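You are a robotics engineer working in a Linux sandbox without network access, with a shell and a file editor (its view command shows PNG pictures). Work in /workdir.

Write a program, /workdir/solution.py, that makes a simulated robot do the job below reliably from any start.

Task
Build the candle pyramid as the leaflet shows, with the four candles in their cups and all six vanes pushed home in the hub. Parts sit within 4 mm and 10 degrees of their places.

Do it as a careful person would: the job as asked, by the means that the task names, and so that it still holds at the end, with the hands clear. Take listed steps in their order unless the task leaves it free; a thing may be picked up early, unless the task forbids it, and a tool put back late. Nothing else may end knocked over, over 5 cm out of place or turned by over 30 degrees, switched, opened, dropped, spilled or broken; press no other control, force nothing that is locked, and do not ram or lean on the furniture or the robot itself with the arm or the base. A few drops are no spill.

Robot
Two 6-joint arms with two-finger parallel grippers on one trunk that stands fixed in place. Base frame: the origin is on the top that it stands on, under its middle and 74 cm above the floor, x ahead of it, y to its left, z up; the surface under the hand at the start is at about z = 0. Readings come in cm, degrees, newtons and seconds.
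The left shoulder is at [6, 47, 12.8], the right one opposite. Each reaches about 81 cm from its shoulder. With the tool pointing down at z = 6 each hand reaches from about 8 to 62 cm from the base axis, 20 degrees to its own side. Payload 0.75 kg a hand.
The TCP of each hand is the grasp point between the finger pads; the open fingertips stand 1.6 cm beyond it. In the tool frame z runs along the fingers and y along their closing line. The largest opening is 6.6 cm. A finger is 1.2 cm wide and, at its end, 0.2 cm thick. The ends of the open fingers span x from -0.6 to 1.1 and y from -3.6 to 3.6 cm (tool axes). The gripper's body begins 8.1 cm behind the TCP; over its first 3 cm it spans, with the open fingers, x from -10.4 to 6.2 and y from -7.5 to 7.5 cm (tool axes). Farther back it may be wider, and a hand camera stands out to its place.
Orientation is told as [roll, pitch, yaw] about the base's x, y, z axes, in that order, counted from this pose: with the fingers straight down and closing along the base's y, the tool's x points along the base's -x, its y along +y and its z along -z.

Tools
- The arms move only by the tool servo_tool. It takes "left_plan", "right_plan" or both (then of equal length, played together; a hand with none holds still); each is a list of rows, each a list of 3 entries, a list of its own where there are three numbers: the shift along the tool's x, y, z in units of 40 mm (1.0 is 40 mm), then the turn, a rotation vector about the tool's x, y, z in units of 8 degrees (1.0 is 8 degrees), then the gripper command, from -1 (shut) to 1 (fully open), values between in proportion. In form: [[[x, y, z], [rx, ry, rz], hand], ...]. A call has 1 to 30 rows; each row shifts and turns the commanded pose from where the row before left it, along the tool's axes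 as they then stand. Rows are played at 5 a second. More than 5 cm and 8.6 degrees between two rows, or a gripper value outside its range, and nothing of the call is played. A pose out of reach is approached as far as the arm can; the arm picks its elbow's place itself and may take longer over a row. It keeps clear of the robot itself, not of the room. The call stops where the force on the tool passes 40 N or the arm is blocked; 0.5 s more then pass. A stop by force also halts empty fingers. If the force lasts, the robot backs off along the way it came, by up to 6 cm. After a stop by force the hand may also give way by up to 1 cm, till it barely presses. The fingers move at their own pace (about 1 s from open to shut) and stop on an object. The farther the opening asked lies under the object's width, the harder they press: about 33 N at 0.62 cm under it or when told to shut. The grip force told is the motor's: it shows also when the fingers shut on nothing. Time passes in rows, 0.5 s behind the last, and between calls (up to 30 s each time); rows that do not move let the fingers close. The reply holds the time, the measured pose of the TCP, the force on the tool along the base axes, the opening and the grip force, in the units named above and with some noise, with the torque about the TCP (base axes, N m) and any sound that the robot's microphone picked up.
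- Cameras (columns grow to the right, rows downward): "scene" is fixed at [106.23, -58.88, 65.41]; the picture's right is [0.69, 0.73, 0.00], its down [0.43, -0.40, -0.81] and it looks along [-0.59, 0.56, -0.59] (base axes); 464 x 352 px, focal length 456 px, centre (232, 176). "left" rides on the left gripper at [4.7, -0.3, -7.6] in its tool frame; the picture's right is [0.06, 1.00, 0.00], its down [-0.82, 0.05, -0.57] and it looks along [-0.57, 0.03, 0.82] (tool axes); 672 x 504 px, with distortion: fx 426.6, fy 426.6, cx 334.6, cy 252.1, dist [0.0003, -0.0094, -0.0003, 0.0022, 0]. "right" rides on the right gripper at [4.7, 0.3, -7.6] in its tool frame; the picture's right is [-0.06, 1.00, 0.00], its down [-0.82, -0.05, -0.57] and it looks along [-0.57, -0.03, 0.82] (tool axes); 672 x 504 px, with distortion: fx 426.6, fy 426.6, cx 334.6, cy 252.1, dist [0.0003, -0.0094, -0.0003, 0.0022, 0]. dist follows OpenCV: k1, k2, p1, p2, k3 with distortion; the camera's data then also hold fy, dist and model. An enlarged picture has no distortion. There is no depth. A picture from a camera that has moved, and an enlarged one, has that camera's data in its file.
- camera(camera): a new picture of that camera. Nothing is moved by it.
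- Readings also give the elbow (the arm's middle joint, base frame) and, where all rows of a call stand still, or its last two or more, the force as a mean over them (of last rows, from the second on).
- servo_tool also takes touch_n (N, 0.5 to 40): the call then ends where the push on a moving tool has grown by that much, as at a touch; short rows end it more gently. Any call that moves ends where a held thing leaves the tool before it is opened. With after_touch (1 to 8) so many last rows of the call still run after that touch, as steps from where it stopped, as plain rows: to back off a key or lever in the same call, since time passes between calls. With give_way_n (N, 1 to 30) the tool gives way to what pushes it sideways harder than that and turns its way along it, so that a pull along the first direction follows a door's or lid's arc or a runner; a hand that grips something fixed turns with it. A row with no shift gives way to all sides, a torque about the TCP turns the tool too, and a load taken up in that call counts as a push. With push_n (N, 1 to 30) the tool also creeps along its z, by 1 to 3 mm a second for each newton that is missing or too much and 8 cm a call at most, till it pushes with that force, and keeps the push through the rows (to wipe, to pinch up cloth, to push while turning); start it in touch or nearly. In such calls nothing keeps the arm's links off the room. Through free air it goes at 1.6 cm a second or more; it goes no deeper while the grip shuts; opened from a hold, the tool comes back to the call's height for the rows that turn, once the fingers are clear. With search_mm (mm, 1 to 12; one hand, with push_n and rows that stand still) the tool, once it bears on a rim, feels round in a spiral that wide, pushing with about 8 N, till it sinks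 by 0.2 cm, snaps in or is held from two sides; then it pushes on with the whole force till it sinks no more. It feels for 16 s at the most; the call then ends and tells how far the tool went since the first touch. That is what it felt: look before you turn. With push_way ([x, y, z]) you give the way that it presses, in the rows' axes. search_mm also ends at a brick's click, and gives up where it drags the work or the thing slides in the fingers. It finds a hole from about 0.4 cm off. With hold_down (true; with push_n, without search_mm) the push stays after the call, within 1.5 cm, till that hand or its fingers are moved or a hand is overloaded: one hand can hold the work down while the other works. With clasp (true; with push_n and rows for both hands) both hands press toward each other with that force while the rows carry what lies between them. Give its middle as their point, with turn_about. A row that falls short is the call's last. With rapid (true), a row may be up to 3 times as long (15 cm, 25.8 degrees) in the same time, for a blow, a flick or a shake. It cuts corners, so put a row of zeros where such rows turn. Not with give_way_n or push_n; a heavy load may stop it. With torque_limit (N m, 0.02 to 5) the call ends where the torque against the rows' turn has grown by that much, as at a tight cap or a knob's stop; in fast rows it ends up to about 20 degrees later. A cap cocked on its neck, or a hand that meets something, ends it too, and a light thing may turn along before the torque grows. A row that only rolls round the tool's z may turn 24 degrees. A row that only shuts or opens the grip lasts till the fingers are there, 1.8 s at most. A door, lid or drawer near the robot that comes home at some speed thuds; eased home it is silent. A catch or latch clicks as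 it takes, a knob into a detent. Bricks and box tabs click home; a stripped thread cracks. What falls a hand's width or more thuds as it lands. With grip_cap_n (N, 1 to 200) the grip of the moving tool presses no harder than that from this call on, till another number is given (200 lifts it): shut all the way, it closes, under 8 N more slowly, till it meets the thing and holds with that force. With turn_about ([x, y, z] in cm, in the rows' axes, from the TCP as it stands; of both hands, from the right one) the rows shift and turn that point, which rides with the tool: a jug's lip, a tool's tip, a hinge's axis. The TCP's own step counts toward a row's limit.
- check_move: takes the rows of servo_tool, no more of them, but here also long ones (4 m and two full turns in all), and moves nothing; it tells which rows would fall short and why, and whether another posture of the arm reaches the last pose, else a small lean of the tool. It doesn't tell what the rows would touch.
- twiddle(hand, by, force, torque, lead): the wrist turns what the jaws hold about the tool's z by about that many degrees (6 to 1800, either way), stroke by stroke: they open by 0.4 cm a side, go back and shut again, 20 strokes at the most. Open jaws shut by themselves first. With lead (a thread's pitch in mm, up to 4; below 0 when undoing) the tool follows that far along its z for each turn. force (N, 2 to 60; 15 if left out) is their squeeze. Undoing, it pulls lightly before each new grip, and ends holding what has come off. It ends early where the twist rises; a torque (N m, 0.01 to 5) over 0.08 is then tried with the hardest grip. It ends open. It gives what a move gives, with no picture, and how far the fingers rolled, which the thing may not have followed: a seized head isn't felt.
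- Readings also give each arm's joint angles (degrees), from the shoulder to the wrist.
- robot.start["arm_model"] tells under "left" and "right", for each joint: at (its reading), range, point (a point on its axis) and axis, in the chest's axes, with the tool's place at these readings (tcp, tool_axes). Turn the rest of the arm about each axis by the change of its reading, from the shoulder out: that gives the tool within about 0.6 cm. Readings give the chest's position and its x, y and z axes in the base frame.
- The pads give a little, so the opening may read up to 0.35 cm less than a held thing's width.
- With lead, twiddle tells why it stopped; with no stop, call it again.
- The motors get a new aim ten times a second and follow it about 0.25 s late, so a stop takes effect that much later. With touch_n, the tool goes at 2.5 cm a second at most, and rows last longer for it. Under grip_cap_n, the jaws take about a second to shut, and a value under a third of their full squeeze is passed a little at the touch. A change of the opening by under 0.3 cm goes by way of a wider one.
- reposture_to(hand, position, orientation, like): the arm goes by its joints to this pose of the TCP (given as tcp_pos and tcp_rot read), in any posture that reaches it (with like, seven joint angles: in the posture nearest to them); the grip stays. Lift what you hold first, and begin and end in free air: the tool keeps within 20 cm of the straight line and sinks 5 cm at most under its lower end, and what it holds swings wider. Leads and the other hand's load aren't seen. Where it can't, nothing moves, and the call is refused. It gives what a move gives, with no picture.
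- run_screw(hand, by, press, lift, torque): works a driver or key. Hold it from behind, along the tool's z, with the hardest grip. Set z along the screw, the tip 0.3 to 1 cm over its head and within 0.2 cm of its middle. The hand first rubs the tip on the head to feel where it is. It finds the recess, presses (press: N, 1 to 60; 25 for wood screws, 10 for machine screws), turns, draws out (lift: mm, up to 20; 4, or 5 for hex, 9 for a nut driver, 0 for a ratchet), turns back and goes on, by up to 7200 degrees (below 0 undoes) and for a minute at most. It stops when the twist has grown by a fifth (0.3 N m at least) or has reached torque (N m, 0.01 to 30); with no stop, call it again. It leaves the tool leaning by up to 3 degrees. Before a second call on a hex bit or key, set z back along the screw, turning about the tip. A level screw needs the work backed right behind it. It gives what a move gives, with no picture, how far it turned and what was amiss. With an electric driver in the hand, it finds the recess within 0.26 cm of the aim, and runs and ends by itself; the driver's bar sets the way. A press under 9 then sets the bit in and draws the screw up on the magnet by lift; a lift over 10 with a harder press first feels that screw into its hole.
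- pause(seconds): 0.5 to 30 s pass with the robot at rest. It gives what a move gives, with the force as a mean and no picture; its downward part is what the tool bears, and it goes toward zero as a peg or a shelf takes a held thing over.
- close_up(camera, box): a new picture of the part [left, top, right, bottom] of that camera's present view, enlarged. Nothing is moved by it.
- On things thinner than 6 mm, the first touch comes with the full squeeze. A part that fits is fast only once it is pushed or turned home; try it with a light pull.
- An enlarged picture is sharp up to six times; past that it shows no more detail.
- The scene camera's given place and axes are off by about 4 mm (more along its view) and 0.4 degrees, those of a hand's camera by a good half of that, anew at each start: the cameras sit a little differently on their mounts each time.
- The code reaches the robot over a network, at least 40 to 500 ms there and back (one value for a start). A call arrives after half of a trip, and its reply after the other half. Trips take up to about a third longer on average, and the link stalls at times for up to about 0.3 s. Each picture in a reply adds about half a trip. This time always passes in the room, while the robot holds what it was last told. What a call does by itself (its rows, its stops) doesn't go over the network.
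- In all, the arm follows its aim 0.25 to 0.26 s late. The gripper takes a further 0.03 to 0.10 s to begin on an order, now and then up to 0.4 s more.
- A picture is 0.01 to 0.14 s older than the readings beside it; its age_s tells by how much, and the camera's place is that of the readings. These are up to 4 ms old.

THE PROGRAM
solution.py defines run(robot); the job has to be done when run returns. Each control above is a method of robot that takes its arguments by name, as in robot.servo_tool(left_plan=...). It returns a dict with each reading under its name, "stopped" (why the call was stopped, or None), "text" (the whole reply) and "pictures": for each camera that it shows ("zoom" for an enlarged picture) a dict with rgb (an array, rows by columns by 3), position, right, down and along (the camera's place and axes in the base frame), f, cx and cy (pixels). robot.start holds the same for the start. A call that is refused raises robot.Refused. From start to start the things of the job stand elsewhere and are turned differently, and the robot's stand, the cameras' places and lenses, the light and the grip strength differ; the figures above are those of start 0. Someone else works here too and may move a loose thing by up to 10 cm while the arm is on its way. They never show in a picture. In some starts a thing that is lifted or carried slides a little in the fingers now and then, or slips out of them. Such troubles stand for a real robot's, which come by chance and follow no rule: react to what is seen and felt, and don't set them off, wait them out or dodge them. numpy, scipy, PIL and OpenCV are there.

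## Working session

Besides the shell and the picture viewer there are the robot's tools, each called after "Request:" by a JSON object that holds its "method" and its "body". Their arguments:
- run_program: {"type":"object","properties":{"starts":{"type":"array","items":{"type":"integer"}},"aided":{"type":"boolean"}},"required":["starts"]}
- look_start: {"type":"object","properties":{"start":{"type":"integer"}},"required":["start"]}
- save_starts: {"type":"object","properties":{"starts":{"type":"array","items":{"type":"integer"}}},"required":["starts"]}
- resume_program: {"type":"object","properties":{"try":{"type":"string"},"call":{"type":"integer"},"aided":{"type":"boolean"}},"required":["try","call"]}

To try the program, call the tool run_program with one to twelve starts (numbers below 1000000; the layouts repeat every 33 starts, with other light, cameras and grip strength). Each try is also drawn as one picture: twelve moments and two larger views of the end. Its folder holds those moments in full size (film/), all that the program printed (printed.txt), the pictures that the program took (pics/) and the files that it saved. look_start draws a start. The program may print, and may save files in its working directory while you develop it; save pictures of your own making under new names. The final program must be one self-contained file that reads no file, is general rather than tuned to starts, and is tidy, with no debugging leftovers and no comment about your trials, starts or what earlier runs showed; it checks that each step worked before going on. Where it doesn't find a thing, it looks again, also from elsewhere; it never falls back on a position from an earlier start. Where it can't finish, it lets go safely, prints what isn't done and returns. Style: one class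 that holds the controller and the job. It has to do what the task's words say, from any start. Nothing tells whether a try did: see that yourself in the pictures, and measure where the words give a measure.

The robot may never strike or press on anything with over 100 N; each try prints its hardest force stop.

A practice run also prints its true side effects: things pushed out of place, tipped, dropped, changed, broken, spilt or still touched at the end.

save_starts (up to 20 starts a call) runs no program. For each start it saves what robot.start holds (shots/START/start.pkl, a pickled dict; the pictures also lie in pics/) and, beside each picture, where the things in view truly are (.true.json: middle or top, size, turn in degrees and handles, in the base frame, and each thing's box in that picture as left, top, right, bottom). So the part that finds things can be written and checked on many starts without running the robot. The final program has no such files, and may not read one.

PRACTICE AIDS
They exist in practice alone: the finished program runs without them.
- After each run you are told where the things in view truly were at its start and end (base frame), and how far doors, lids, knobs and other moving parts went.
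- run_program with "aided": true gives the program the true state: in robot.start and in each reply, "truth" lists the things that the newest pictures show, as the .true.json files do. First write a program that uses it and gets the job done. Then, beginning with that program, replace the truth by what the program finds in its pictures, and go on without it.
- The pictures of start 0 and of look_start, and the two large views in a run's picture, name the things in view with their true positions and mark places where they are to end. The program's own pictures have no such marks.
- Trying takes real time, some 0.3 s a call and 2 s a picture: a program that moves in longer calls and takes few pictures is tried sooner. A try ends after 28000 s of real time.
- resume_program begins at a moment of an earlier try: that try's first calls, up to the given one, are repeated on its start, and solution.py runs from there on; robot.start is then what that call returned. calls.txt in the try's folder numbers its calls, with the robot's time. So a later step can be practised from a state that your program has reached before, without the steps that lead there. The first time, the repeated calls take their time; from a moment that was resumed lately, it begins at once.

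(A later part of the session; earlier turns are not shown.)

```bash
cd /workdir; cat src/a_geom.py src/a_kin.py src/a_parts.py
```

```text
"""Builds the candle pyramid of the leaflet with two soft arms and three cameras.

Lengths are in cm, angles in degrees unless a name says otherwise. A pose is a 4 x 4 matrix.
"""
import heapq
from functools import lru_cache
from itertools import chain, islice, product
from types import SimpleNamespace

import cv2
import numpy as np

cv2.setNumThreads(1)
norm = np.linalg.norm
EX, EY, EZ = np.eye(3)


class Record(SimpleNamespace):
    """Named values, told apart by identity."""
    __eq__, __ne__, __hash__ = object.__eq__, object.__ne__, object.__hash__


# ---------------------------------------------------------------- poses

def turn(axis, degrees):
    return cv2.Rodrigues(np.asarray(axis, float) * np.radians(degrees))[0]


def pose(rotation=None, place=(0, 0, 0)):
    T = np.eye(4)
    if rotation is not None:
        T[:3, :3] = rotation
    T[:3, 3] = place
    return T


def shift(x=0., y=0., z=0.):
    return pose(None, (x, y, z))


def spin(axis, degrees):
    return pose(turn(axis, degrees))


def inverse(T):
    return pose(T[:3, :3].T, -T[:3, :3].T @ T[:3, 3])


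def carry(T, points):
    return np.asarray(points, float) @ T[:3, :3].T + T[:3, 3]


def rotation_vector(R):
    """In radians."""
    return cv2.Rodrigues(np.ascontiguousarray(R[:3, :3]))[0].ravel()


def nudge(twist):
    """The pose of a small shift (cm) and turn (radians)."""
    return pose(cv2.Rodrigues(np.asarray(twist[3:], float))[0], twist[:3])


def offset(A, B):
    """The nudge that leads from one pose to another."""
    step = inverse(A) @ B
    return np.r_[step[:3, 3], rotation_vector(step)]


def unit(v):
    return v / np.maximum(norm(v, axis=-1, keepdims=True), 1e-12)


def cross(a, b):
    return a[..., [1, 2, 0]] * b[..., [2, 0, 1]] - a[..., [2, 0, 1]] * b[..., [1, 2, 0]]


def twists(T):
    """Maps a small shift and turn in T's own axes to a twist about the base's origin."""
    R = T[:3, :3]
    A = np.zeros((6, 6))
    A[:3, :3] = A[3:, 3:] = R
    A[:3, 3:] = cross(T[:3, 3], R.T).T
    return A


def spread(shifts, turns):
    """The covariance of shifts and turns with these standard deviations."""
    return np.diag(np.r_[np.broadcast_to(shifts, 3), np.radians(np.broadcast_to(turns, 3))] ** 2)


def angle_between(a, b):
    return float(np.degrees(np.arccos(np.clip(unit(a) @ unit(b), -1, 1))))


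def tilt(a, b):
    """The least turn that brings one direction onto another."""
    return turn(unit(cross(a, b)), angle_between(a, b))


def heading(v):
    return float(np.degrees(np.arctan2(v[1], v[0])))


def wrap(degrees, period=360.):
    return (degrees + period / 2) % period - period / 2


def aim(azimuth, pitch, roll=0.):
    """Tool axes for fingers that point to this azimuth, this far below level; at roll 0 the camera is below."""
    return turn(EZ, azimuth) @ turn(EY, 90 + pitch) @ turn(EZ, roll)


# ---------------------------------------------------------------- solids

PALE, RED, BRASS, WAX, DARK, WHITE, GREEN, BLACK, BOARD = range(9)
UNSEEN = -1


def loft(rings, material, at=None, creases=True, caps=(True, True), turned=False):
    """A solid through a stack of counter-clockwise rings: its edges, faces, convex slices and bounding box."""
    rings, at = np.asarray(rings, float), np.eye(4) if at is None else at
    low, high = rings.min((0, 1)), rings.max((0, 1))
    half = (high - low) / 2
    box = inverse(at @ shift(*(low + half))), np.r_[0, 0, half[2], half[0]] if turned else np.r_[half, 0]
    rings = carry(at, rings)
    count, sides = rings.shape[:2]
    following = np.roll(rings, -1, 1)
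    walls = cross(following[1:] - rings[:-1], rings[1:] - following[:-1])
    areas = norm(walls, axis=2) / 2
    walls = unit(walls)
    ups = unit(cross(rings, following).sum(1))
    around = np.concatenate([np.tile(-ups[:1, None], (1, sides, 1)), walls, np.tile(ups[-1:, None], (1, sides, 1))])
    used = slice(0 if caps[0] else 1, count if caps[1] else count - 1)
    edges = np.concatenate([
        np.stack([rings, following, around[:-1], around[1:]], 2)[used].reshape(-1, 4, 3),
        np.stack([rings[:-1], rings[1:], np.roll(walls, 1, 1), walls], 2).transpose(1, 0, 2, 3).reshape(-1, 4, 3)])
    sharp = creases & ((edges[:, 2] * edges[:, 3]).sum(1) < 0.83)
    faces = [(np.stack([rings[:-1], following[:-1], following[1:], rings[1:]], 2).reshape(-1, 4, 3),
              walls.reshape(-1, 3), areas.ravel())]
    for end, sign in ((0, -1), (-1, 1)):
        if caps[end]:
            middle = np.tile(rings[end].mean(0), (sides, 1))
            faces.append((np.stack([rings[end], following[end], middle, middle], 1), np.tile(sign * ups[end], (sides, 1)),
                          norm(cross(rings[end] - middle, following[end] - middle), axis=1) / 2))
    slices = []
    for k in range(count - 1):
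        if (rings[k + 1].mean(0) - rings[k].mean(0)) @ ups[k] > 0.02:
            pick = np.linspace(0, sides, 12, endpoint=False).astype(int)
            normals = np.concatenate([walls[k, pick], [-ups[k], ups[k + 1]]])
            through = np.concatenate([rings[k, pick], [rings[k, 0], rings[k + 1, 0]]])
            corners = rings[k:k + 2].reshape(-1, 3)
            slices.append((normals, (normals * through).sum(1), corners.mean(0),
                           norm(corners - corners.mean(0), axis=1).max()))
    return Record(edges=edges, sharp=sharp, faces=[np.concatenate(f) for f in zip(*faces)], slices=slices,
                  material=material, corners=rings.reshape(-1, 3), boxes=[box])


def lathe(profile, material, at=None, sides=24, **options):
    """A turned solid; the profile's (radius, height) pairs run up its outside and down into a bore."""
    angles = np.arange(sides) * 2 * np.pi / sides
    rings = np.array([np.stack([r * np.cos(angles), r * np.sin(angles), np.full(sides, z)], 1) for r, z in profile])
    return loft(rings, material, at, turned=True, **options)


def rectangle(x0, x1, y0, y1, z):
    return [(x0, y0, z), (x1, y0, z), (x1, y1, z), (x0, y1, z)]


def block(xs, ys, zs, material, at=None, bevel=0.):
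    if bevel:
        (x0, x1), (y0, y1), b = xs, ys, bevel
        rings = [[(x0 + b + i, y0 + i, z), (x1 - b - i, y0 + i, z), (x1 - i, y0 + b + i, z), (x1 - i, y1 - b - i, z),
                  (x1 - b - i, y1 - i, z), (x0 + b + i, y1 - i, z), (x0 + i, y1 - b - i, z), (x0 + i, y0 + b + i, z)]
                 for z, i in ((zs[0], b), (zs[0] + b, 0), (zs[1] - b, 0), (zs[1], b))]
    else:
        rings = [rectangle(*xs, *ys, z) for z in zs]
    return loft(rings, material, at, creases=not bevel)


def bore(profile, at=None, sides=24):
    """The rims of a hole in a face, from its mouth inward."""
    (r, z), (_, depth) = profile[0], profile[-1]
    solid = lathe([(r + .05, z)] + profile + [(profile[-1][0], depth - .1)], UNSEEN, at, sides, caps=(False, False))
    rims = len(profile) * sides
    solid.edges, solid.sharp = solid.edges[:rims], np.ones(rims, bool)
    return solid


def shape(solids, dots=260):
    """Joins solids into a model: edges to fit, coloured dots on its skin, slices that hide things."""
    quads, normals, areas = (np.concatenate([s.faces[k] for s in solids]) for k in range(3))
    materials = np.concatenate([np.full(len(s.faces[2]), s.material) for s in solids])
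    share = areas * (materials != UNSEEN) * np.where(np.isin(materials, (RED, GREEN)), 3, 1)
    random = np.random.default_rng(0)
    pick = np.searchsorted(np.cumsum(share), (np.arange(dots) + .5) / dots * share.sum())
    a, b = random.uniform(.12, .88, (2, dots, 1))
    q = quads[pick]
    slices = [np.array(column) for column in zip(*[piece for s in solids for piece in s.slices])]
    corners = np.concatenate([s.corners for s in solids])
    middle = (corners.min(0) + corners.max(0)) / 2
    frames, sizes = (np.array(column) for column in zip(*[b for s in solids if s.material != UNSEEN for b in s.boxes]))
    return Record(edges=np.concatenate([s.edges for s in solids]), sharp=np.concatenate([s.sharp for s in solids]),
                  edge_material=np.concatenate([np.full(len(s.edges), s.material) for s in solids]),
                  dots=(q[:, 0] * (1 - a) + q[:, 1] * a) * (1 - b * b) + (q[:, 3] * (1 - a) + q[:, 2] * a) * b * b,
                  dot_normals=normals[pick], dot_material=materials[pick], corners=corners,
                  planes=slices[0], levels=slices[1], centres=slices[2], radii=slices[3],
                  box_frames=frames, box_sizes=sizes, middle=middle, radius=norm(corners - middle, axis=1).max())


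def joined(placed):
    """One model to fit, made of (model, pose) pairs."""
    def both(points, normals):
        return [np.concatenate([carry(T, points(m)) for m, T in placed]),
                np.concatenate([normals(m) @ T[:3, :3].T for m, T in placed])]
    model = gather_slices(placed, everything=True)
    model.edges = np.concatenate(both(lambda m: m.edges[:, :2], lambda m: m.edges[:, 2:]), 1)
    model.dots, model.dot_normals = both(lambda m: m.dots, lambda m: m.dot_normals)
    for name in ('sharp', 'edge_material', 'dot_material'):
        setattr(model, name, np.concatenate([getattr(m, name) for m, _ in placed]))
    model.corners = np.concatenate([carry(T, m.corners) for m, T in placed])
    model.middle = model.corners.mean(0)
    model.radius = norm(model.corners - model.middle, axis=1).max()
    return model


def boxes(placed):
    """The rounded boxes that bound (model, pose) pairs."""
    frames = np.concatenate([m.box_frames @ inverse(T) for m, T in placed])
    sizes = np.concatenate([m.box_sizes for m, _ in placed])
    middles = -np.einsum('nji,nj->ni', frames[:, :3, :3], frames[:, :3, 3])
    halves = np.einsum('nji,nj->ni', np.abs(frames[:, :3, :3]), sizes[:, :3] + sizes[:, 3:] * (1, 1, 0))
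    return Record(frames=frames, sizes=sizes, lows=middles - halves, highs=middles + halves)


def box_distances(frames, sizes, points):
    """How far each point is from each rounded box; below zero inside it."""
    local = np.abs(frames[:, :3, :3] @ points.T + frames[:, :3, 3:]) - sizes[:, :3, None]
    x, y, z = local[:, 0], local[:, 1], local[:, 2]
    flat = np.sqrt(np.maximum(x, 0) ** 2 + np.maximum(y, 0) ** 2) + np.minimum(np.maximum(x, y), 0) - sizes[:, 3:]
    return np.sqrt(np.maximum(flat, 0) ** 2 + np.maximum(z, 0) ** 2) + np.minimum(np.maximum(flat, z), 0)


def distances(bounds, points, far=5.):
    """How far each point is from the nearest box, up to far."""
    low, high = points.min(0) - far, points.max(0) + far
    near = ((bounds.lows < high) & (bounds.highs > low)).all(1)
    return box_distances(bounds.frames[near], bounds.sizes[near], points).min(0, initial=far)


# ---------------------------------------------------------------- the arm's joints

UPPER_ARM, ELBOW_OFFSET, FOREARM, HAND_LENGTH = 30., 5.955, 30., 19.97
JOINT_LOW = np.array([-130, -70, 23, -140, 12, -168.])
JOINT_HIGH = np.array([130, 66, 150, 140, 120, 168.])
JOINT_COMFORT = np.array([10, 8, 25, 20, 22, 12.])
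FRICTION = np.array([.13, .63, .42, .15, .17, .2])  # how far a moving joint trails its command
SAG = np.array([0, .5, .48, 0, .15, 0])
JOINT_AXES = (2, 1, 1, 2, 1, 2)
JOINT_OFFSETS = np.array([(0, 0, 0), (0, 0, 0), (ELBOW_OFFSET, 0, UPPER_ARM), (0, 0, FOREARM), (0, 0, 0), (0, 0, 0)])


def joint_frames(shoulder, q):
    """The frames after each of the six joints and the tool's, for one posture or a stack of them."""
    q = np.radians(q)
    frames, T = [], shift(*shoulder)
    for k, (axis, offset) in enumerate(zip(JOINT_AXES, JOINT_OFFSETS)):
        a, b = (axis + 1) % 3, (axis + 2) % 3
        step = np.tile(shift(*offset), q.shape[:-1] + (1, 1))
        step[..., a, a] = step[..., b, b] = np.cos(q[..., k])
        step[..., b, a] = np.sin(q[..., k])
        step[..., a, b] = -step[..., b, a]
        T = T @ step
        frames.append(T)
    return frames + [T @ shift(z=HAND_LENGTH)]


def tool_pose(shoulder, q):
    return joint_frames(shoulder, q)[-1]


def joint_twists(frames):
    """The tool's twist for one radian of each joint, as columns."""
    axes = np.array([T[:3, axis] for T, axis in zip(frames, JOINT_AXES)])
    return np.concatenate([cross(np.array([T[:3, 3] for T in frames[:6]]), axes), axes], 1).T


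def joint_angles(shoulder, T):
    """The joints for one tool pose or a stack of them, elbow up and wrist bent down; NaN out of reach."""
    x, y, z = np.moveaxis(T[..., :3, 3] - HAND_LENGTH * T[..., :3, 2] - shoulder, -1, 0)
    upper, reach = np.hypot(UPPER_ARM, ELBOW_OFFSET), np.sqrt(x * x + y * y + z * z)
    reach = np.where((reach > 12) & (reach < upper + FOREARM), reach, np.nan)
    lean = np.arctan2(ELBOW_OFFSET, UPPER_ARM)
    waist = np.arctan2(y, x)
    lift = np.arctan2(np.hypot(x, y), z) - lean - np.arccos((reach ** 2 + upper ** 2 - FOREARM ** 2) / (2 * upper * reach))
    elbow = lean + np.arccos((reach ** 2 - upper ** 2 - FOREARM ** 2) / (2 * upper * FOREARM))
    c1, s1, c2, s2 = (f(angle)[..., None] for angle in (waist, lift + elbow) for f in (np.cos, np.sin))
    ahead, side = c1 * T[..., 0, :3] + s1 * T[..., 1, :3], c1 * T[..., 1, :3] - s1 * T[..., 0, :3]
    under, along = c2 * ahead - s2 * T[..., 2, :3], s2 * ahead + c2 * T[..., 2, :3]
    roll, twist = np.arctan2(side[..., 2], under[..., 2]), np.arctan2(along[..., 1], -along[..., 0])
    return np.degrees(np.stack([waist, lift, elbow, roll, np.arccos(np.clip(along[..., 2], -1, 1)), twist], -1))


def strain(q):
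    """How awkward postures are: near full stretch, a straight wrist or a joint's end. Infinite beyond those."""
    room = np.minimum(q - JOINT_LOW, JOINT_HIGH - q)
    cost = (np.maximum(1 - room / JOINT_COMFORT, 0) ** 2).sum(-1) * 3 + (q[..., 3] / 90) ** 2 + (q[..., 5] / 250) ** 2
    return np.where((room > 0).all(-1), cost, np.inf)


def lag(q, way):
    """How far joints that have moved this way rest from their commands: below for weight, behind for friction."""
    lever = np.sin(np.radians(q[1] + 11)) * np.eye(6)[1]
    return SAG + .88 * lever - way * (FRICTION + .3 * lever)


def travel(change):
    """About how far the hand's parts go with a change of the joints."""
    return norm(np.radians(change) * (60, 60, 45, 16, 22, 12))


def read_pose(reply, hand):
    roll, pitch, yaw = reply[hand + '_tcp_rot']
    return pose(turn(EZ, yaw) @ turn(EY, pitch) @ turn(EX, roll) @ np.diag([-1., 1, -1]), reply[hand + '_tcp_pos'])


def told_turn(T):
    """Roll, pitch and yaw as the readings tell them."""
    R = T[:3, :3] @ np.diag([-1., 1, -1])
    return [heading((R[2, 2], R[2, 1])), float(np.degrees(-np.arcsin(R[2, 0]))), heading(R[:, 0])]


def read_joints(reply, hand):
    """The six joint angles, the left arm's counted the same way round as the right arm's."""
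    mirror = -1 if hand == 'left' else 1
    return np.array(reply[hand + '_joint angles'], float)[[0, 1, 3, 4, 5, 6]] * [mirror, 1, 1, mirror, 1, mirror]


# ---------------------------------------------------------------- the things of the job

BOARD_TOP, TABLE_EDGE = 1.4, 20.
WORK_PLACE = np.array([(x, y, z) for x in (-26, 23) for y in (-50, 50) for z in (0, 8)])
POST_X, CUP_XY, POST_LENGTH, SHAFT_LENGTH, TENON = 6.2, 4.667, 13.7, 17., 1.3
HUB_HEIGHT, HUB_BORE = 16.2, 2.4
CUPS = [(x * CUP_XY, y * CUP_XY) for x in (-1, 1) for y in (-1, 1)]
HOLDERS = [(-11.15, y) for y in (-36.1, -31.3, -26.5, -21.7)]
SOCKETS = [spin(EZ, 60 * k) @ shift(2.8, 0, 3.6) @ spin(EY, -8) @ spin(EX, 30) for k in range(6)]
WIDEST = 6.6
GRIP_FORCE = {'candle': 14}
FINGER = (-.11, .85, .02, .14, 1.72), (-2.3, 2, .67, 2.67, -4)  # its x and y from..to, at its tip's z and its root's
KNUCKLE = (-2.8, 2.8), (.75, 2.7), (-6.9, -4)
PALM = [((-2.7, 3.2), (-7.5, 7.5), (-9.8, -6.9)), ((-3.3, 1.9), (-2.2, 2.2), (-14.5, -9.8)),
        ((-2.8, 2.8), (-3, 3), (-23, -14.5)), ((3.2, 6.3), (-1.2, 1.2), (-9.2, -7.1)),
        ((-10.6, -5.6), (-2.2, 2.2), (-12.3, -7.7)), ((-7, -3.3), (-1.5, 1.5), (-14.5, -11.5))]


def tube(radius, heights, mouth, hole, material, at=None):
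    """An upright tube with a chamfered mouth."""
    low, high = heights
    return lathe([(radius, low), (radius, high), (mouth, high), (hole, high + hole - mouth), (hole, low)],
                 material, at, caps=(True, False))


def foot_model():
    solids = [lathe([(8.68, .2), (8.68, .5), (8.3, 1.6)], DARK, sides=64), tube(.89, (0, 2.6), .56, .45, BRASS)]
    solids += [tube(1.1, (1.6, 3), .63, .52, PALE, shift(x)) for x in (-POST_X, POST_X)]
    for x, y in CUPS:
        solids += [tube(1.05, (1.65, 3), .85, .75, BRASS, shift(x, y)), bore([(1.5, 1.65)], shift(x, y))]
    return shape(solids)


def turntable_model():
    tiers = [(1.02, 2), (.6, 2.73)], [(.8, 2.73), (.5, 3.44)], [(.61, 3.44), (.18, 4.8)]
    return shape([lathe([(4, 0), (4, 1)], PALE, sides=48), lathe([(4, 1), (4, 1.4)], WHITE, sides=48),
                  tube(.89, (1.4, 4.4), .65, .45, RED)]
                 + [lathe(tier, GREEN, shift(x)) for x in (-2.8, 2.8) for tier in tiers])


def post_model():
    half = [(.48, 3.06), (.78, 4.7), (.56, 6.21)]
    turned = half + [(.85, POST_LENGTH / 2)] + [(r, POST_LENGTH - z) for r, z in half[::-1]]
    solids = [lathe(turned, PALE, creases=False, caps=(False, False))]
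    for end in (np.eye(4), shift(z=POST_LENGTH) @ spin(EX, 180)):
        solids += [lathe([(.4, 0), (.5, .1), (.5, TENON)], PALE, end, creases=False),
                   block((-.79, .79), (-.79, .79), (TENON, 3.06), RED, end, bevel=.07)]
    return shape(solids)


def yoke_model():
    holes = [bore([(r, 1.2)], face @ shift(x)) for x, r in ((-POST_X, .55), (0, .44), (POST_X, .55))
             for face in (np.eye(4), shift(z=1.2) @ spin(EX, 180))]
    return shape([block((-7.8, 7.8), (-1.2, 1.2), (0, 1.2), DARK)] + holes)


def shaft_model():
    return shape([lathe([(.34, 0), (.4, .06), (.4, SHAFT_LENGTH - .06), (.34, SHAFT_LENGTH)], BRASS, creases=False)])


def candle_model():
    return shape([lathe([(.66, 0), (.69, .1), (.69, 5.53), (.46, 5.8)], WAX)])


def hub_model():
    solids = [lathe([(1.04, 0), (1.04, 2.5)], BRASS), lathe([(1.4, 2.5), (1.4, 3.7), (.75, 4)], PALE),
              lathe([(.78, 4), (.52, 4.35), (.8, 5.22), (.17, 6)], RED, creases=False)]
    for socket in SOCKETS:
        mouth = loft([rectangle(-.43 - k, .43 + k, -.63 - k, .63 + k, z) for k, z in ((.05, 0), (0, 0), (0, -.1))],
                     UNSEEN, socket @ spin(EY, 90), caps=(False, False))
        mouth.edges, mouth.sharp = mouth.edges[:4], np.ones(4, bool)
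        solids += [block((-1.7, 0), (-.78, .78), (-.58, .58), PALE, socket), mouth]
    return shape(solids)


def vane_model():
    side = [(1.6, -.6), (4, -1.5), (7, -1.5), (7.48, -1.3), (7.68, -.82)]
    outline = side + [(x, -y) for x, y in side[::-1]]
    blade = loft([[(x, y, z) for x, y in outline] for z in (-.1, .1)], PALE)
    blade.boxes = [block((x, 7.68), (-y, y), (-.1, .1), PALE).boxes[0] for x, y in ((1.6, .8), (2.3, 1.1), (3, 1.5))]
    return shape([block((-TENON, 0), (-.5, .5), (-.3, .3), PALE), block((0, 1.6), (-.7, .7), (-.7, .7), RED, bevel=.085), blade])


def board_model():
    """The board with its candle holders and the shaft's cradles; the origin is on the table under its middle."""
    solids = [block((-16.5, 16.5), (-41, 41), (0, BOARD_TOP), BOARD)]
    solids[0].slices = []  # it hides next to nothing, and so cannot hide a part that is guessed too low
    solids += [tube(1.17, (BOARD_TOP, 2.35), .82, .78, PALE, shift(*at)) for at in HOLDERS]
    solids += [block((-5.45, -2.85), (y - .5, y + .5), (BOARD_TOP, 2.6), PALE) for y in (-33.3, -20.9)]
    return shape(solids)


def stand_model():
    """The leaflet's stand; the origin is under the middle of its lower edge."""
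    return shape([block((-.3, 0), (-20.95, 20.95), (0, 29.8), WHITE, shift(z=1.1) @ spin(EY, -30))])


def finger_solids(gap):
    return [loft([rectangle(x0, x1, *sorted((side * (y0 + gap / 2), side * (y1 + gap / 2))), z)
                  for x0, x1, y0, y1, z in FINGER[::-1]], BLACK, creases=False, caps=(False, True)) for side in (-1, 1)]


@lru_cache(8)
def fingers_model(gap):
    return shape(finger_solids(gap), dots=100)


@lru_cache(32)
def gripper_model(gap):
    """Fingers, knuckles and palm, with the cameras on both sides of it."""
    knuckles = [(KNUCKLE[0], sorted(side * np.add(KNUCKLE[1], gap / 2)), KNUCKLE[2]) for side in (-1, 1)]
    return shape(finger_solids(gap) + [block(*box, BLACK) for box in knuckles + PALM], dots=1)


TABLE_MODEL = shape([block((-90, TABLE_EDGE + 3), (-90, 90), (-10, 0), PALE)], dots=1)  # in the board's axes
UPPER_ARM_MODEL = shape([block((-3, 3), (-4.5, 4.5), (-4, UPPER_ARM + 3), BLACK)], dots=1)
FOREARM_MODEL = shape([block((-3.2, 3.2), (-3.2, 3.2), (-FOREARM - 3, 2), BLACK)], dots=1)
UPPER_ARM_POINTS = np.linspace(UPPER_ARM / 2, UPPER_ARM, 6)[:, None] * EZ
FOREARM_POINTS, LINK_RADIUS = np.linspace(-FOREARM, 0, 11)[:, None] * EZ, 4.8


def skin(corners, spacing):
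    """Points all over the hull of eight corners, which are given as a 2 x 2 x 2 x 3 array."""
    counts = [int(norm(np.diff(corners, axis=axis), axis=-1).max() / spacing) + 2 for axis in range(3)]
    weights = [np.linspace((1, 0), (0, 1), count) for count in counts]
    points = np.einsum('ai,bj,ck,ijkx->abcx', *weights, corners)
    outer = np.ones(counts, bool)
    outer[1:-1, 1:-1, 1:-1] = False
    return points[outer]


def box_skin(xs, ys, zs, spacing):
    return skin(np.stack(np.meshgrid(xs, ys, zs, indexing='ij'), -1), spacing)


def finger_skin(near, far, spacing):
    """Points on the finger at positive y, between two distances from its tip."""
    tip, root = np.array(FINGER)
    sections = [tip + (root - tip) * distance / (tip[4] - root[4]) for distance in (near, far)]
    return skin(np.array([[[(s[i], s[2 + j], s[4]) for s in sections] for j in (0, 1)] for i in (0, 1)]), spacing)


# Points that stand for the gripper when it is checked against other things, and the room that each of them wants.
FINGER_POINTS = np.concatenate([finger_skin(0, 2.2, .6), finger_skin(2.9, 5.7, 1.2), box_skin(*KNUCKLE, 1.9)])
PALM_POINTS = np.concatenate([box_skin(*box, 2.3) for box in PALM])
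HAND_ROOM = np.r_[np.tile(np.interp(FINGER_POINTS[:, 2], (-4, 0), (.25, .06)), 2), np.full(len(PALM_POINTS), .4)]


def inner_balls(xs, ys, zs):
    """A few balls (middle, radius) inside a box, grown by the room that the palm wants."""
    radius = min(high - low for low, high in (xs, ys, zs)) / 2
    steps = [np.linspace(low + radius, high - radius, int((high - low) / radius / 2 + .7)) for low, high in (xs, ys, zs)]
    return np.stack(np.meshgrid(*steps, radius + .35), -1).reshape(-1, 4)


HAND_BALLS = np.concatenate([inner_balls(*box) for box in PALM] + [[(x, 0, 1.72, -.05) for x in FINGER[0][:2]]])


def outline_points(model):
    return np.concatenate([model.corners[::len(model.corners) // 60 + 1], model.dots[::3]])


def hand_points(gap):
    finger = FINGER_POINTS + (0, gap / 2, 0)
    return np.concatenate([finger, finger * (1, -1, 1), PALM_POINTS])


def kind(name, count, model, material, mark, mark_size, rests, period):
    """A kind of part: how to spot it (a mark of some material), how it usually lies, and what turn about the
    vertical brings it onto itself then."""
    return Record(name=name, count=count, model=model, material=material, mark=np.array(mark, float),
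                  mark_size=mark_size, rests=rests, period=period)


UPRIGHT, LYING = np.eye(3), turn(EY, 90)
FOOT = kind('foot', 1, foot_model(), DARK, (0, 0, 1.6), 13, [UPRIGHT], 180)
TURNTABLE = kind('turntable', 1, turntable_model(), RED, (0, 0, 3.2), 1.9, [UPRIGHT], 180)
POST = kind('post', 2, post_model(), RED, (0, 0, 2.2), 1.8, [LYING], 360)
YOKE = kind('yoke', 1, yoke_model(), DARK, (0, 0, .6), 2.4, [turn(EX, a) for a in (0, 30, -30, 90)], 180)
SHAFT = kind('shaft', 1, shaft_model(), BRASS, (0, 0, SHAFT_LENGTH / 2), 1.2, [LYING], 180)
CANDLE = kind('candle', 4, candle_model(), WAX, (0, 0, 3.4), 2.2, [UPRIGHT], 1)
HUB = kind('hub', 1, hub_model(), RED, (0, 0, 5), 1.5, [UPRIGHT], 60)
VANE = kind('vane', 6, vane_model(), RED, (.8, 0, 0), 1.6, [UPRIGHT], 360)
KINDS = FOOT, TURNTABLE, POST, YOKE, SHAFT, CANDLE, HUB, VANE

# Where the board holds parts ready, in its axes.
STORES = {'post': [shift(x, -24.75, BOARD_TOP + .8) @ spin(EX, 90) for x in (1.85, 6.85)],
          'shaft': [shift(-4.15, -18.6, 2.6) @ spin(EX, 90)],
          'candle': [shift(x, y, BOARD_TOP) for x, y in HOLDERS]}


def ground_under(points):
    """The height of the board or the table under points that are given in the board's axes."""
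    return BOARD_TOP * ((np.abs(points[..., 0]) < 16.5) & (np.abs(points[..., 1]) < 41))


def can_lie(model, R):
    """Whether a thing that is turned so is near enough to lying flat or standing upright."""
    offsets = model.middle - model.corners
    stands = abs(R[2, 2]) > .97 and model.radius < 9 * np.ptp(offsets[:, 0]) / 4
    return stands or (offsets @ R[2, :3]).max() < 1.6 * offsets.max(0).min() + 1.2


def resting_poses(sort, eye, ray, R):
    """Poses (board's axes) at which a part that is turned by R lies on the board or the table, its mark on a ray."""
    poses, mark = [], R @ sort.mark
    for level in (BOARD_TOP, 0):
        T = pose(R, eye + ray * (level + mark[2] - (sort.model.corners @ R[2]).min() - eye[2]) / ray[2] - mark)
        middle = carry(T, sort.model.middle)
        if middle[0] < TABLE_EDGE + 3 and level in ground_under(middle + [(1.2, 1.2, 0), (-1.2, -1.2, 0)]):
            poses.append(T)
    return poses


def grounded(model, T, eye):
    """The place along the line of sight at which a thing with this pose (board's axes) rests on what is under it."""
    points, ray = carry(T, np.concatenate([model.corners[::3], model.dots])), unit(T[:3, 3] - eye)
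    moves = np.arange(-3, 3, .1)[:, None] * ray
    sunk = (ground_under(points + moves[:, None]) - points[:, 2] - moves[:, 2:] > .1).mean(1) > .01
    return T[:3, 3] + moves[np.argmax(sunk) - 1 if sunk.any() and not sunk[0] else len(moves) // 2]


def grip_rows(middle, width, face=np.eye(3), cost=0., angles=range(0, 360, 10), flips=(0, 180), depths=(1.5, 1., .52),
              skew=0., roll=0.):
    """Tool poses in a part's axes, before the fingers shut and after, with widths, openings and costs.

    The fingers shut along face's y and reach past middle by a depth. At a skew or a roll they turn the part."""
    variants = [(spin(EY, angle) @ spin(EZ, flip) @ shift(.09 * depth - .37, 0, depth - 1.72), room, cost + dear + tight)
                for angle in angles for flip in flips for depth, dear in zip(depths, (0, .15, .5))
                for room, tight in ((.55, 0), (.25, .7))]
    tools, rooms, costs = (np.array(column) for column in zip(*variants))
    across = width / np.cos(np.radians(skew)) + 1.8 * np.tan(np.radians(abs(skew))) + abs(roll) / 50
    return (pose(face, middle) @ spin(EZ, skew) @ spin(EX, roll) @ tools, pose(face, middle) @ tools,
            np.full(len(tools), width), np.minimum(across + 2 * rooms, WIDEST), costs + (abs(skew) + abs(roll)) / 8)


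def grip_table(seating, others=()):
    """Grips that are firm enough to seat a part, and others that only serve to move it."""
    columns = [np.concatenate(column) for column in zip(*seating, *others)]
    seats = np.arange(len(columns[0])) < sum(len(rows[0]) for rows in seating)
    return Record(**dict(zip(('poses', 'held', 'widths', 'gaps', 'costs'), columns)), seats=seats, least=1)


def round_grips(height, width, cost=0.):
    return [grip_rows((0, 0, height), width, turn(EZ, angle), cost) for angle in range(0, 180, 10)]


def spins(step):
    return np.array([spin(EZ, angle) for angle in range(0, 360, step)])


def end_for_end(length, turns):
    return np.concatenate([turns, turns @ shift(z=length) @ spin(EX, 180)])


def yoke_grips():
    def rows(x, face, width, **options):
        return grip_rows((x, 0, .6), width, turn(EX, face), abs(x) / 4, depths=(.6, .12, -.25), **options)
    skews = [sign * angle for angle in (10, 18, 26, 33, 40, 47) for sign in (-1, 1)]
    return grip_table([rows(x, 0, 2.4, angles=range(180, 270, 5), skew=skew) for x in (-2, 0, 2) for skew in [0] + skews[:4]],
                      [rows(x, face, width, angles=range(180, 265, 5), flips=(180,), skew=skew, roll=roll)
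                       for x in (0, 3, 5, 6.5) for face, width in ((0, 2.4), (90, 1.2)) for skew in [0] + skews
                       for roll in (0, -12, 12)])


def vane_grips():
    """On the collar: short of the hub's mouth and, where the fingers lie low over the blade, short of its neck."""
    def rows(slope, face=0):
        tip = np.interp(slope, (40, 90, 140), (.52, .85, .7)), 0, np.interp(abs(slope - 90), (0, 30, 50), (-.45, -.2, 0))
        return grip_rows(turn(EX, face) @ tip, 1.4, turn(EX, face), max(55 - slope, 0) / 30, [270 - slope], depths=(0,))
    return grip_table([rows(slope) for slope in range(35, 101, 5)],
                      [rows(slope) for slope in range(105, 141, 5)] + [rows(slope, 90) for slope in range(40, 141, 10)])


FINE = range(0, 360, 5)
TURNTABLE.grips = grip_table(round_grips(3.4, 1.78))
POST.grips = grip_table([grip_rows((0, 0, POST_LENGTH - 2.2), 1.58, angles=FINE)])
YOKE.grips = yoke_grips()
SHAFT.grips = grip_table([grip_rows((0, 0, SHAFT_LENGTH - 1.1), .8, cost=cost, angles=FINE, depths=depths)
                          for cost, depths in ((0, (1.5, 1., .52)), (2, (.25, .05, -.12)))])
CANDLE.grips = grip_table([grip_rows((0, 0, z), 1.38, cost=cost, angles=range(180, 280, 5), depths=(1.5, .8))
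                           for z, cost in ((4.4, 0), (5.1, .3))])
HUB.grips = grip_table(round_grips(5.15, 1.55) + round_grips(1.2, 2.08, .3))
VANE.grips = vane_grips()

# The turns that bring a part onto itself, which spare the tables above their copies.
TURNTABLE.alike = HUB.alike = np.eye(4)[None]
VANE.alike = np.array([np.eye(4), spin(EX, 180)])
POST.alike, SHAFT.alike = end_for_end(POST_LENGTH, spins(90)), end_for_end(SHAFT_LENGTH, spins(10))
YOKE.alike, CANDLE.alike = end_for_end(1.2, spins(180)), spins(6)
```

```bash
cd /workdir; cat src/h_find.py src/i_hand.py
```

```text
    # ------------------------------------------------------------ making sure of things

    def middle(self, body):
        return carry(self.place(body), body.model.middle)

    def rotor(self):
        return [body for body in self.of_kind(VANE) if body.seat]

    def unseat(self, body):
        if body.seat:
            body.seat.part = None
        body.stuck_in, body.seat = body.seat, None
        self.attach(body, self.board)

    def lose(self, body):
        """Gives up a part's place; the camera that put it there is not believed about that place again."""
        LOG('LOST', body.name, self.middle(body))
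        for vane in self.rotor() if body is self.hub else ():
            self.lose(vane)
        self.unseat(body)
        self.refuted.append((body.kind, body.finder, carry(body.local, body.model.middle)))
        body.known, body.stuck_in = False, None

    def check(self, body, views=1):
        """Looks at a part from one side after another, till it is seen more often than missed. False if it is not there."""
        seen, tried = self.look(self.scene, [body]), []
        for arm in sorted(self.arms, key=lambda arm: norm(self.middle(body) - arm.shoulder)) * 2:
            unsure = -3 < seen.count(True) - seen.count(False) < views
            if unsure and not arm.held and self.observe(arm, tried, self.middle(body)[None], [body]):
                seen += self.look(arm.camera, [body])
        return seen.count(True) >= seen.count(False)

    def find_rotor(self, camera):
        """Follows the hub round; as its sockets look alike, the vanes tell which of them is which."""
        hub = self.hub
        self.loosen(hub, self.slack(hub) + spread(0, (0, 0, 10)))
        view = self.picture(camera, self.middle(hub) + [(x, y, z) for x, y, z in product((-10, 10), (-10, 10), (-3, 3))])
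        if self.track(view, camera, hub):
            def score(T):
                hub.local = T
                fits = [self.try_fit(view, camera, vane, slack=self.slack(vane) / 2) for vane in self.rotor()]
                return sum(max(fit.score - .6, 0) for fit in fits if fit)

            turns = hub.local @ spins(60)
            scores = [score(turns[0]) + .1]
            if scores[0] < .2 * len(self.rotor()) + .05:
                scores += [score(T) for T in turns[1:]]
            hub.local = turns[np.argmax(scores)]
            LOG('rotor', np.array(scores), heading(self.place(hub)[:3, 0]))
            for vane in self.rotor():
                self.track(view, camera, vane)

    def search_all(self, view, camera, region):
        """Looks for all missing parts: where the board holds them ready, in the next seats, and lying about."""
        for sort in KINDS:
            seats = [seat for seat in self.open_seats() if seat.kind is sort]
            for T in STORES.get(sort.name, []) + [inverse(self.place(self.board)) @ self.home(seat) for seat in seats]:
                for body in self.missing(sort)[:1]:
                    self.adopt(view, camera, sort, [self.try_place(view, camera, body, T, False)], .72)
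        for thorough in (False, True):
            for sort in KINDS:
                self.search(view, camera, sort, region, thorough)

    def find_missing(self, scene=True):
        """Searches with the scene camera, and then with the hands' cameras from one place after another."""
        foot, tried = self.foot.local, []
        if scene and not all(body.known for body in self.parts):
            for arm in self.arms:
                self.park(arm)
            self.search_all(self.panorama(), self.scene, WORK_PLACE)
        for (x, y), arm in product(((0, 6), (0, 28), (12, 12), (-14, 14), (8, 38)), self.arms):
            spot = np.array([(x, y * arm.side, 2.)])
            wanted = not all(body.known for body in self.parts)
            if wanted and not arm.held and self.observe(arm, tried, carry(self.place(self.board), spot), []):
                view = self.picture(arm.camera)
                for body in self.parts:
                    if body.known and norm(self.relative(body, self.board)[:3, 3] - spot) < 22:
                        self.track(view, arm.camera, body)
                self.search_all(view, arm.camera, spot + list(product((-17, 17), (-17, 17), (-2, 6))))
        if self.seats and foot[:3, 0] @ self.foot.local[:3, 0] < 0:
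            self.foot.local = self.foot.local @ spin(EZ, 180)

    def census(self):
        """Checks on every part, and finds those that are no longer where they were."""
        for arm in self.arms:
            self.park(arm)
        if self.hub.seat:
            self.find_rotor(self.scene)
        view, doubtful = self.panorama(), []
        for body in self.parts:
            if body.known and body.parent.name != 'hand':
                self.stir(body, .15)
                doubtful += [body] * (self.track(view, self.scene, body) is False)
        for body in doubtful:
            if body.known and not self.check(body):
                self.lose(body)
                if body is self.foot:
                    self.find_missing()
        self.find_missing()

    def misfit(self, body, seat):
        """How far a part is from sitting well in a seat; up to 1 is well."""
        poses = inverse(self.home(seat)) @ self.place(body) @ body.kind.alike
        return min(max(norm(carry(T, seat.tips) - seat.tips, axis=1).max() / .36, angle_between(T[:3, 2], EZ) / 9)
                   for T in poses)

    def review(self, bodies):
        """Checks that seated parts sit well. One that does not is to be seated anew, unless it carries others."""
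        for body in bodies:
            self.loosen(body, self.slack(body) / 4)
        looks = [self.look(camera, bodies) for camera in (self.scene, self.left.camera, self.right.camera)]
        for body, seen in zip(bodies, zip(*looks)):
            if not body.seat or (True in seen and self.misfit(body, body.seat) < 1):
                continue
            LOG('review', body.name, seen, self.misfit(body, body.seat))
            if body.kind in (HUB, VANE):
                self.find_rotor(self.scene)
            self.loosen(body, self.slack(body))
            if not self.check(body, views=3):
                self.lose(body)
                raise Trouble(f'the {body.name} has left its seat')
            carries = any(seat.part and body in bearers for seat in self.seats for _, bearers in seat.stages)
            if self.misfit(body, body.seat) > 1 and not carries:
                self.unseat(body)
                raise Trouble(f'the {body.name} does not sit well')

    # ------------------------------------------------------------ handling a part

    def take(self, plan):
        """Picks a part up as planned. False if it has been moved, so that a new plan is needed."""
        arm, body = plan.arm, plan.start.body
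        grips, planned = body.kind.grips, self.place(body)
        tool, held = plan.start.places[plan.first] @ grips.poses[plan.grip], grips.held[plan.grip]
        arm.opening = arm.release = grips.gaps[plan.grip]
        self.reach(arm, [planned @ tool @ shift(z=-back) for back in (BACK_OFF, 0)])
        self.loosen(body, self.slack(body) / 3)
        seen = [self.look(camera, [body])[0] for camera in (arm.camera, self.scene)]
        if seen.count(True) <= seen.count(False) and not self.check(body):
            self.lose(body)
            raise Trouble(f'the {body.name} is not where it was')
        hand = self.place(body) @ tool
        moved = offset(planned @ tool, hand)
        LOG('moved', moved[:3], np.degrees(moved[3:]))
        if norm(moved[:3]) > 1 or norm(moved[3:]) > .17:
            return False
        if seen.count(True) <= seen.count(False):
            self.reach(arm, [hand @ shift(z=-back) for back in (BACK_OFF, 0)])
            self.look(arm.camera, [body])
            hand = self.place(body) @ tool
        back, tips = -.7 * hand[:3, 2], [(.4, 0, 1.7)]
        self.home_in(arm, hand @ shift(z=-3), back, tips, np.eye(3), .3, tries=2)
        self.home_in(arm, hand, back, tips, np.eye(3), .2, tries=4)
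        self.set_fingers(arm, 0, GRIP_FORCE.get(body.name, 200))
        LOG('gripped', body.name, arm.gap, grips.widths[plan.grip], self.reply[arm.name + '_finger_force'])
        if not -.4 < arm.gap - grips.widths[plan.grip] < .3:
            self.open_hand(arm)
            raise Trouble(f'the fingers did not get a good hold of the {body.name}')
        axes = twists(held)
        expected = self.place(body) @ plan.start.places[plan.first] @ grips.poses[plan.grip] @ inverse(held)
        local = inverse(self.place(arm.hand)) @ expected
        self.put(body, arm.hand, shift(y=-(local @ held)[1, 3]) @ local, axes @ spread((.15, .03, .15), (2, 4, 2)) @ axes.T)
        arm.held, arm.source, arm.tries, body.stuck_in = body, expected, 0, None
        gripping = self.place(arm.hand)
        self.slide(arm, shift(*plan.start.ways[plan.first]) @ gripping)
        if not any(self.look(camera, [body])[0] for camera in (arm.camera, self.scene)):
            self.slide(arm, gripping, learning=0)
            self.let_go(arm, self.board)
            raise Trouble(f'the {body.name} does not lie in the fingers as it should')
        return True

    def open_hand(self, arm):
        self.set_fingers(arm, arm.release)
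        self.slide(arm, self.place(arm.hand) @ shift(z=-BACK_OFF))

    def let_go(self, arm, parent):
        """Leaves the held part to a parent, and draws the hand back."""
        body, arm.held = arm.held, None
        self.attach(body, parent)
        self.loosen(body, spread(.12, 2.5))
        self.open_hand(arm)

    def best_place(self, arm, station):
        """Which of a station's poses suits the part as it lies in the hand; None if none does."""
        held = inverse(arm.held.local)[None]
        grips = Record(held=held, gaps=[arm.release], widths=[arm.gap], least=0)
        k, cost = self.easiest(arm, station, grips, held, 0, 30)
        return k if cost < 30 else None

    def put_down(self, arm, stations=()):
        """Puts the held part down at the first of these stations that suits, or else at any free place."""
        body = arm.held
        source = self.station(body, None, arm.source[None], (0, 0, 3))
        choices = ((station, self.best_place(arm, station)) for station in chain(stations, self.rests(body), [source]))
        T = next((station.poses[k] for station, k in choices if k is not None), arm.source)
        self.reach(arm, [shift(z=height) @ T @ inverse(body.local) for height in (3, 0)])
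        self.loosen(body, self.slack(body) / 3)
        self.loosen(self.board, spread((0, 0, .03), 0))
        for camera in (arm.camera, self.scene):
            self.look(camera, [body])
        self.home_in(arm, shift(z=.6) @ T @ inverse(body.local), EZ / 2, [(0, 0, 0)], np.eye(3), .3, tries=2)
        self.slide(arm, shift(z=-.25) @ T @ inverse(body.local), .3, learning=0)
        self.let_go(arm, self.board)
        body.finder = None
        for camera in (arm.camera, self.scene):
            self.look(camera, [body])

    def home(self, seat):
        """Where a seat's part belongs, going by the parts that carry it."""
        T = self.place(seat.parent) @ seat.local
        bearers = seat.stages[0][1]
        if seat.kind not in (YOKE, SHAFT, HUB) or not all(body.seat for body in bearers):
            return T

        def upper(body, length, back):
            return max(carry(self.place(body), [(0, 0, back), (0, 0, length - back)]), key=lambda point: point[2])

        if seat.kind is YOKE:
            a, b = (upper(post, POST_LENGTH, TENON) for post in bearers)
            return pose(tilt(T[:3, 0], (a - b) * np.sign((a - b) @ T[:3, 0])) @ T[:3, :3], (a + b) / 2)
        top = self.middle(bearers[0]) if seat.kind is SHAFT else upper(bearers[0], SHAFT_LENGTH, HUB_BORE)
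        axis = top - carry(self.place(self.foot), (0, 0, 1.6))
        return pose(tilt(T[:3, 2], axis) @ T[:3, :3], T[:3, 3] if seat.kind is SHAFT else top)

    def way_out(self, seat):
        return self.home(seat)[:3, :3] @ seat.way

    def hand_at(self, arm, seat, height):
        """The hand's pose that has the held part this far short of its seat."""
        return self.home(seat) @ shift(*seat.way * height) @ inverse(arm.held.local)

    def shortfall(self, body, seat):
        """How far a part is short of its seat, and how far off the way to it."""
        misses = carry(inverse(self.home(seat)) @ self.place(body), seat.tips) - seat.tips
        heights = misses @ seat.way
        return heights.max(), norm(misses - np.outer(heights, seat.way), axis=1).max()

    def watch(self, arm, seat, stage, within, first=False):
        """Looks at a held part and what it is to enter, from more and more sides, till it is known to about within
        how they stand to each other. The other hand's camera helps; at first it has to come and look."""
        body, helper, (height, bearers) = arm.held, self.other(arm), stage
        spots, way = carry(self.home(seat), seat.tips + height * seat.way), self.way_out(seat)
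        points = np.concatenate([carry(self.place(body), body.model.corners), spots + 2.5, spots - 2.5])
        bodies, tried = [*bearers, body], [] if first else [helper.q]

        def look(*cameras):
            for camera in cameras:
                self.look(camera, bodies, points)
            rates = [self.spot_rates(body, bearer, min(spots, key=lambda spot: norm(spot - self.middle(bearer))))
                     for bearer in bearers]
            return max((rate @ self.doubt @ rate.T for rate in rates), key=np.trace)

        for member in bodies:
            self.stir(member, .1 if member is self.foot else .25)
        doubt = look(arm.camera, self.scene, *[helper.camera] * (not first))
        for count in range(4):
            LOG('  doubt', np.sqrt(np.diag(doubt)))
            along = way @ doubt @ way
            if tried and max(np.trace(doubt) - along, 2 * along) < (within * (1 + count / 3)) ** 2:
                return
            if self.observe(helper, tried, spots, bodies, doubt, way):
                before, doubt = doubt, look(helper.camera)
                if np.trace(doubt) > 1.5 * np.trace(before):
                    doubt = look(arm.camera, self.scene)
        LOG('  doubt!', np.sqrt(np.diag(doubt)))
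        if np.trace(doubt) > .4 ** 2:
            raise Trouble(f'the {body.name} cannot be seen well enough at its seat')

    def enter(self, arm, seat, stage):
        """Aims the held part at an opening and tries it lightly, again and again till it is seen to have gone in."""
        body, height = arm.held, stage[0]
        for count in range(8):
            way, tips = self.way_out(seat), carry(body.local, seat.tips)
            self.slide(arm, self.hand_at(arm, seat, height + .9))
            if count % 2 == 0 and (count or stage is not seat.stages[0]) or (count and seat.kind is VANE):
                self.watch(arm, seat, stage, .05 if count else .065)
            self.home_in(arm, self.hand_at(arm, seat, height + .35), way / 2, tips, np.eye(3) - np.outer(way, way), .13, 4)
            self.slide(arm, self.hand_at(arm, seat, height - .6), .3, learning=0)
            LOG('peck', body.name, height, np.array(self.shortfall(body, seat)), self.reply[arm.name + '_contact_force'])
            if self.shortfall(body, seat)[0] < height - .25:
                self.watch(arm, seat, stage, .16)
                LOG('seen', np.array(self.shortfall(body, seat)))
                short, aside = self.shortfall(body, seat)
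                if short < height - .25 and aside < .35:
                    return
        raise Trouble(f'the {body.name} does not go in')

    def insert(self, arm, seat):
        """Brings the held part into a seat, pushes it home, and lets go once it is seen to be there."""
        body, clear = arm.held, seat.stages[0][0] + 1.5
        self.reach(arm, [self.hand_at(arm, seat, clear), self.hand_at(arm, seat, 0)])
        self.watch(arm, seat, seat.stages[0], .06, first=True)
        outside = self.place(arm.hand)
        try:
            for stage in seat.stages:
                self.enter(arm, seat, stage)
            for count in range(4):
                if count:
                    self.slide(arm, self.hand_at(arm, seat, self.shortfall(body, seat)[0] + .3), .3, learning=0)
                self.slide(arm, self.hand_at(arm, seat, -.3), .3, learning=0)
                self.watch(arm, seat, seat.stages[-1], .16)
                LOG('in', np.array(self.shortfall(body, seat)), self.reply[arm.name + '_contact_force'])
                if self.shortfall(body, seat)[0] < .22:
                    break
            else:
                raise Trouble(f'the {body.name} does not go home')
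        except Trouble:
            self.slide(arm, outside) if arm.held else self.open_hand(arm)
            raise
        seat.part, body.seat = body, seat
        self.let_go(arm, seat.parent)

    def turn_rotor(self, angle):
        """Turns the hub by one of its vanes, whose blade lies loosely between the open fingers."""
        centre, gap, lead = self.middle(self.hub), 4.4, 7 * np.sign(angle)
        turns = np.r_[np.linspace(0, angle + lead, int(abs(angle) / 4) + 4), angle + lead / 2, angle]
        around, choices = self.obstacles([*self.arms, self.hub, *self.rotor()]), []
        for vane, arm, pitch, share in product(self.rotor(), self.arms, (35, 50, 65, 80), (1, .5)):
            tip = carry(self.place(vane), (5.9 - 1 / np.tan(np.radians(pitch)), 0, 0)) - 1.3 * EZ - centre
            poses = [pose(aim(heading(-tip) + angle / 2 + share * (a - angle / 2), pitch), centre + turn(EZ, a) @ tip)
                     @ shift(-.37, 0, -1.72) for a in turns]
            poses = [poses[0] @ shift(z=-BACK_OFF), *poses, poses[-1] @ shift(z=-BACK_OFF)]
            postures = self.postures(arm, np.array(poses))
            if np.abs(np.diff(postures, axis=0)).max() < 20:
                choices.append((strain(postures).max() + travel(postures[0] - arm.q) / 60 - share, arm, poses, postures))
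        for cost, arm, poses, postures in sorted(choices, key=lambda choice: choice[0]):
            rooms = chain((self.clearance(arm, q, gap, self.obstacles(self.arms)) for q in postures[1:2]),
                          (self.clearance(arm, q, gap, around) - 1 for q in postures[::2]))
            if cost < 12 and all(room > .15 for room in rooms):
                LOG('turn', angle, arm.name, cost)
                arm.opening = gap
                self.reach(arm, poses[::2])
                self.home_in(arm, poses[0] @ shift(z=1), -poses[0][:3, 2], [(0, 0, 1.7)], np.eye(3), .35, tries=2)
                self.slide(arm, poses[1])
                self.hub.local = self.hub.local @ spin(EZ, angle)
                self.trace(arm, poses[2:-1])
                self.slide(arm, poses[-1])
                return self.find_rotor(self.scene)
        raise Trouble('no hand gets at a vane to turn the hub')
```

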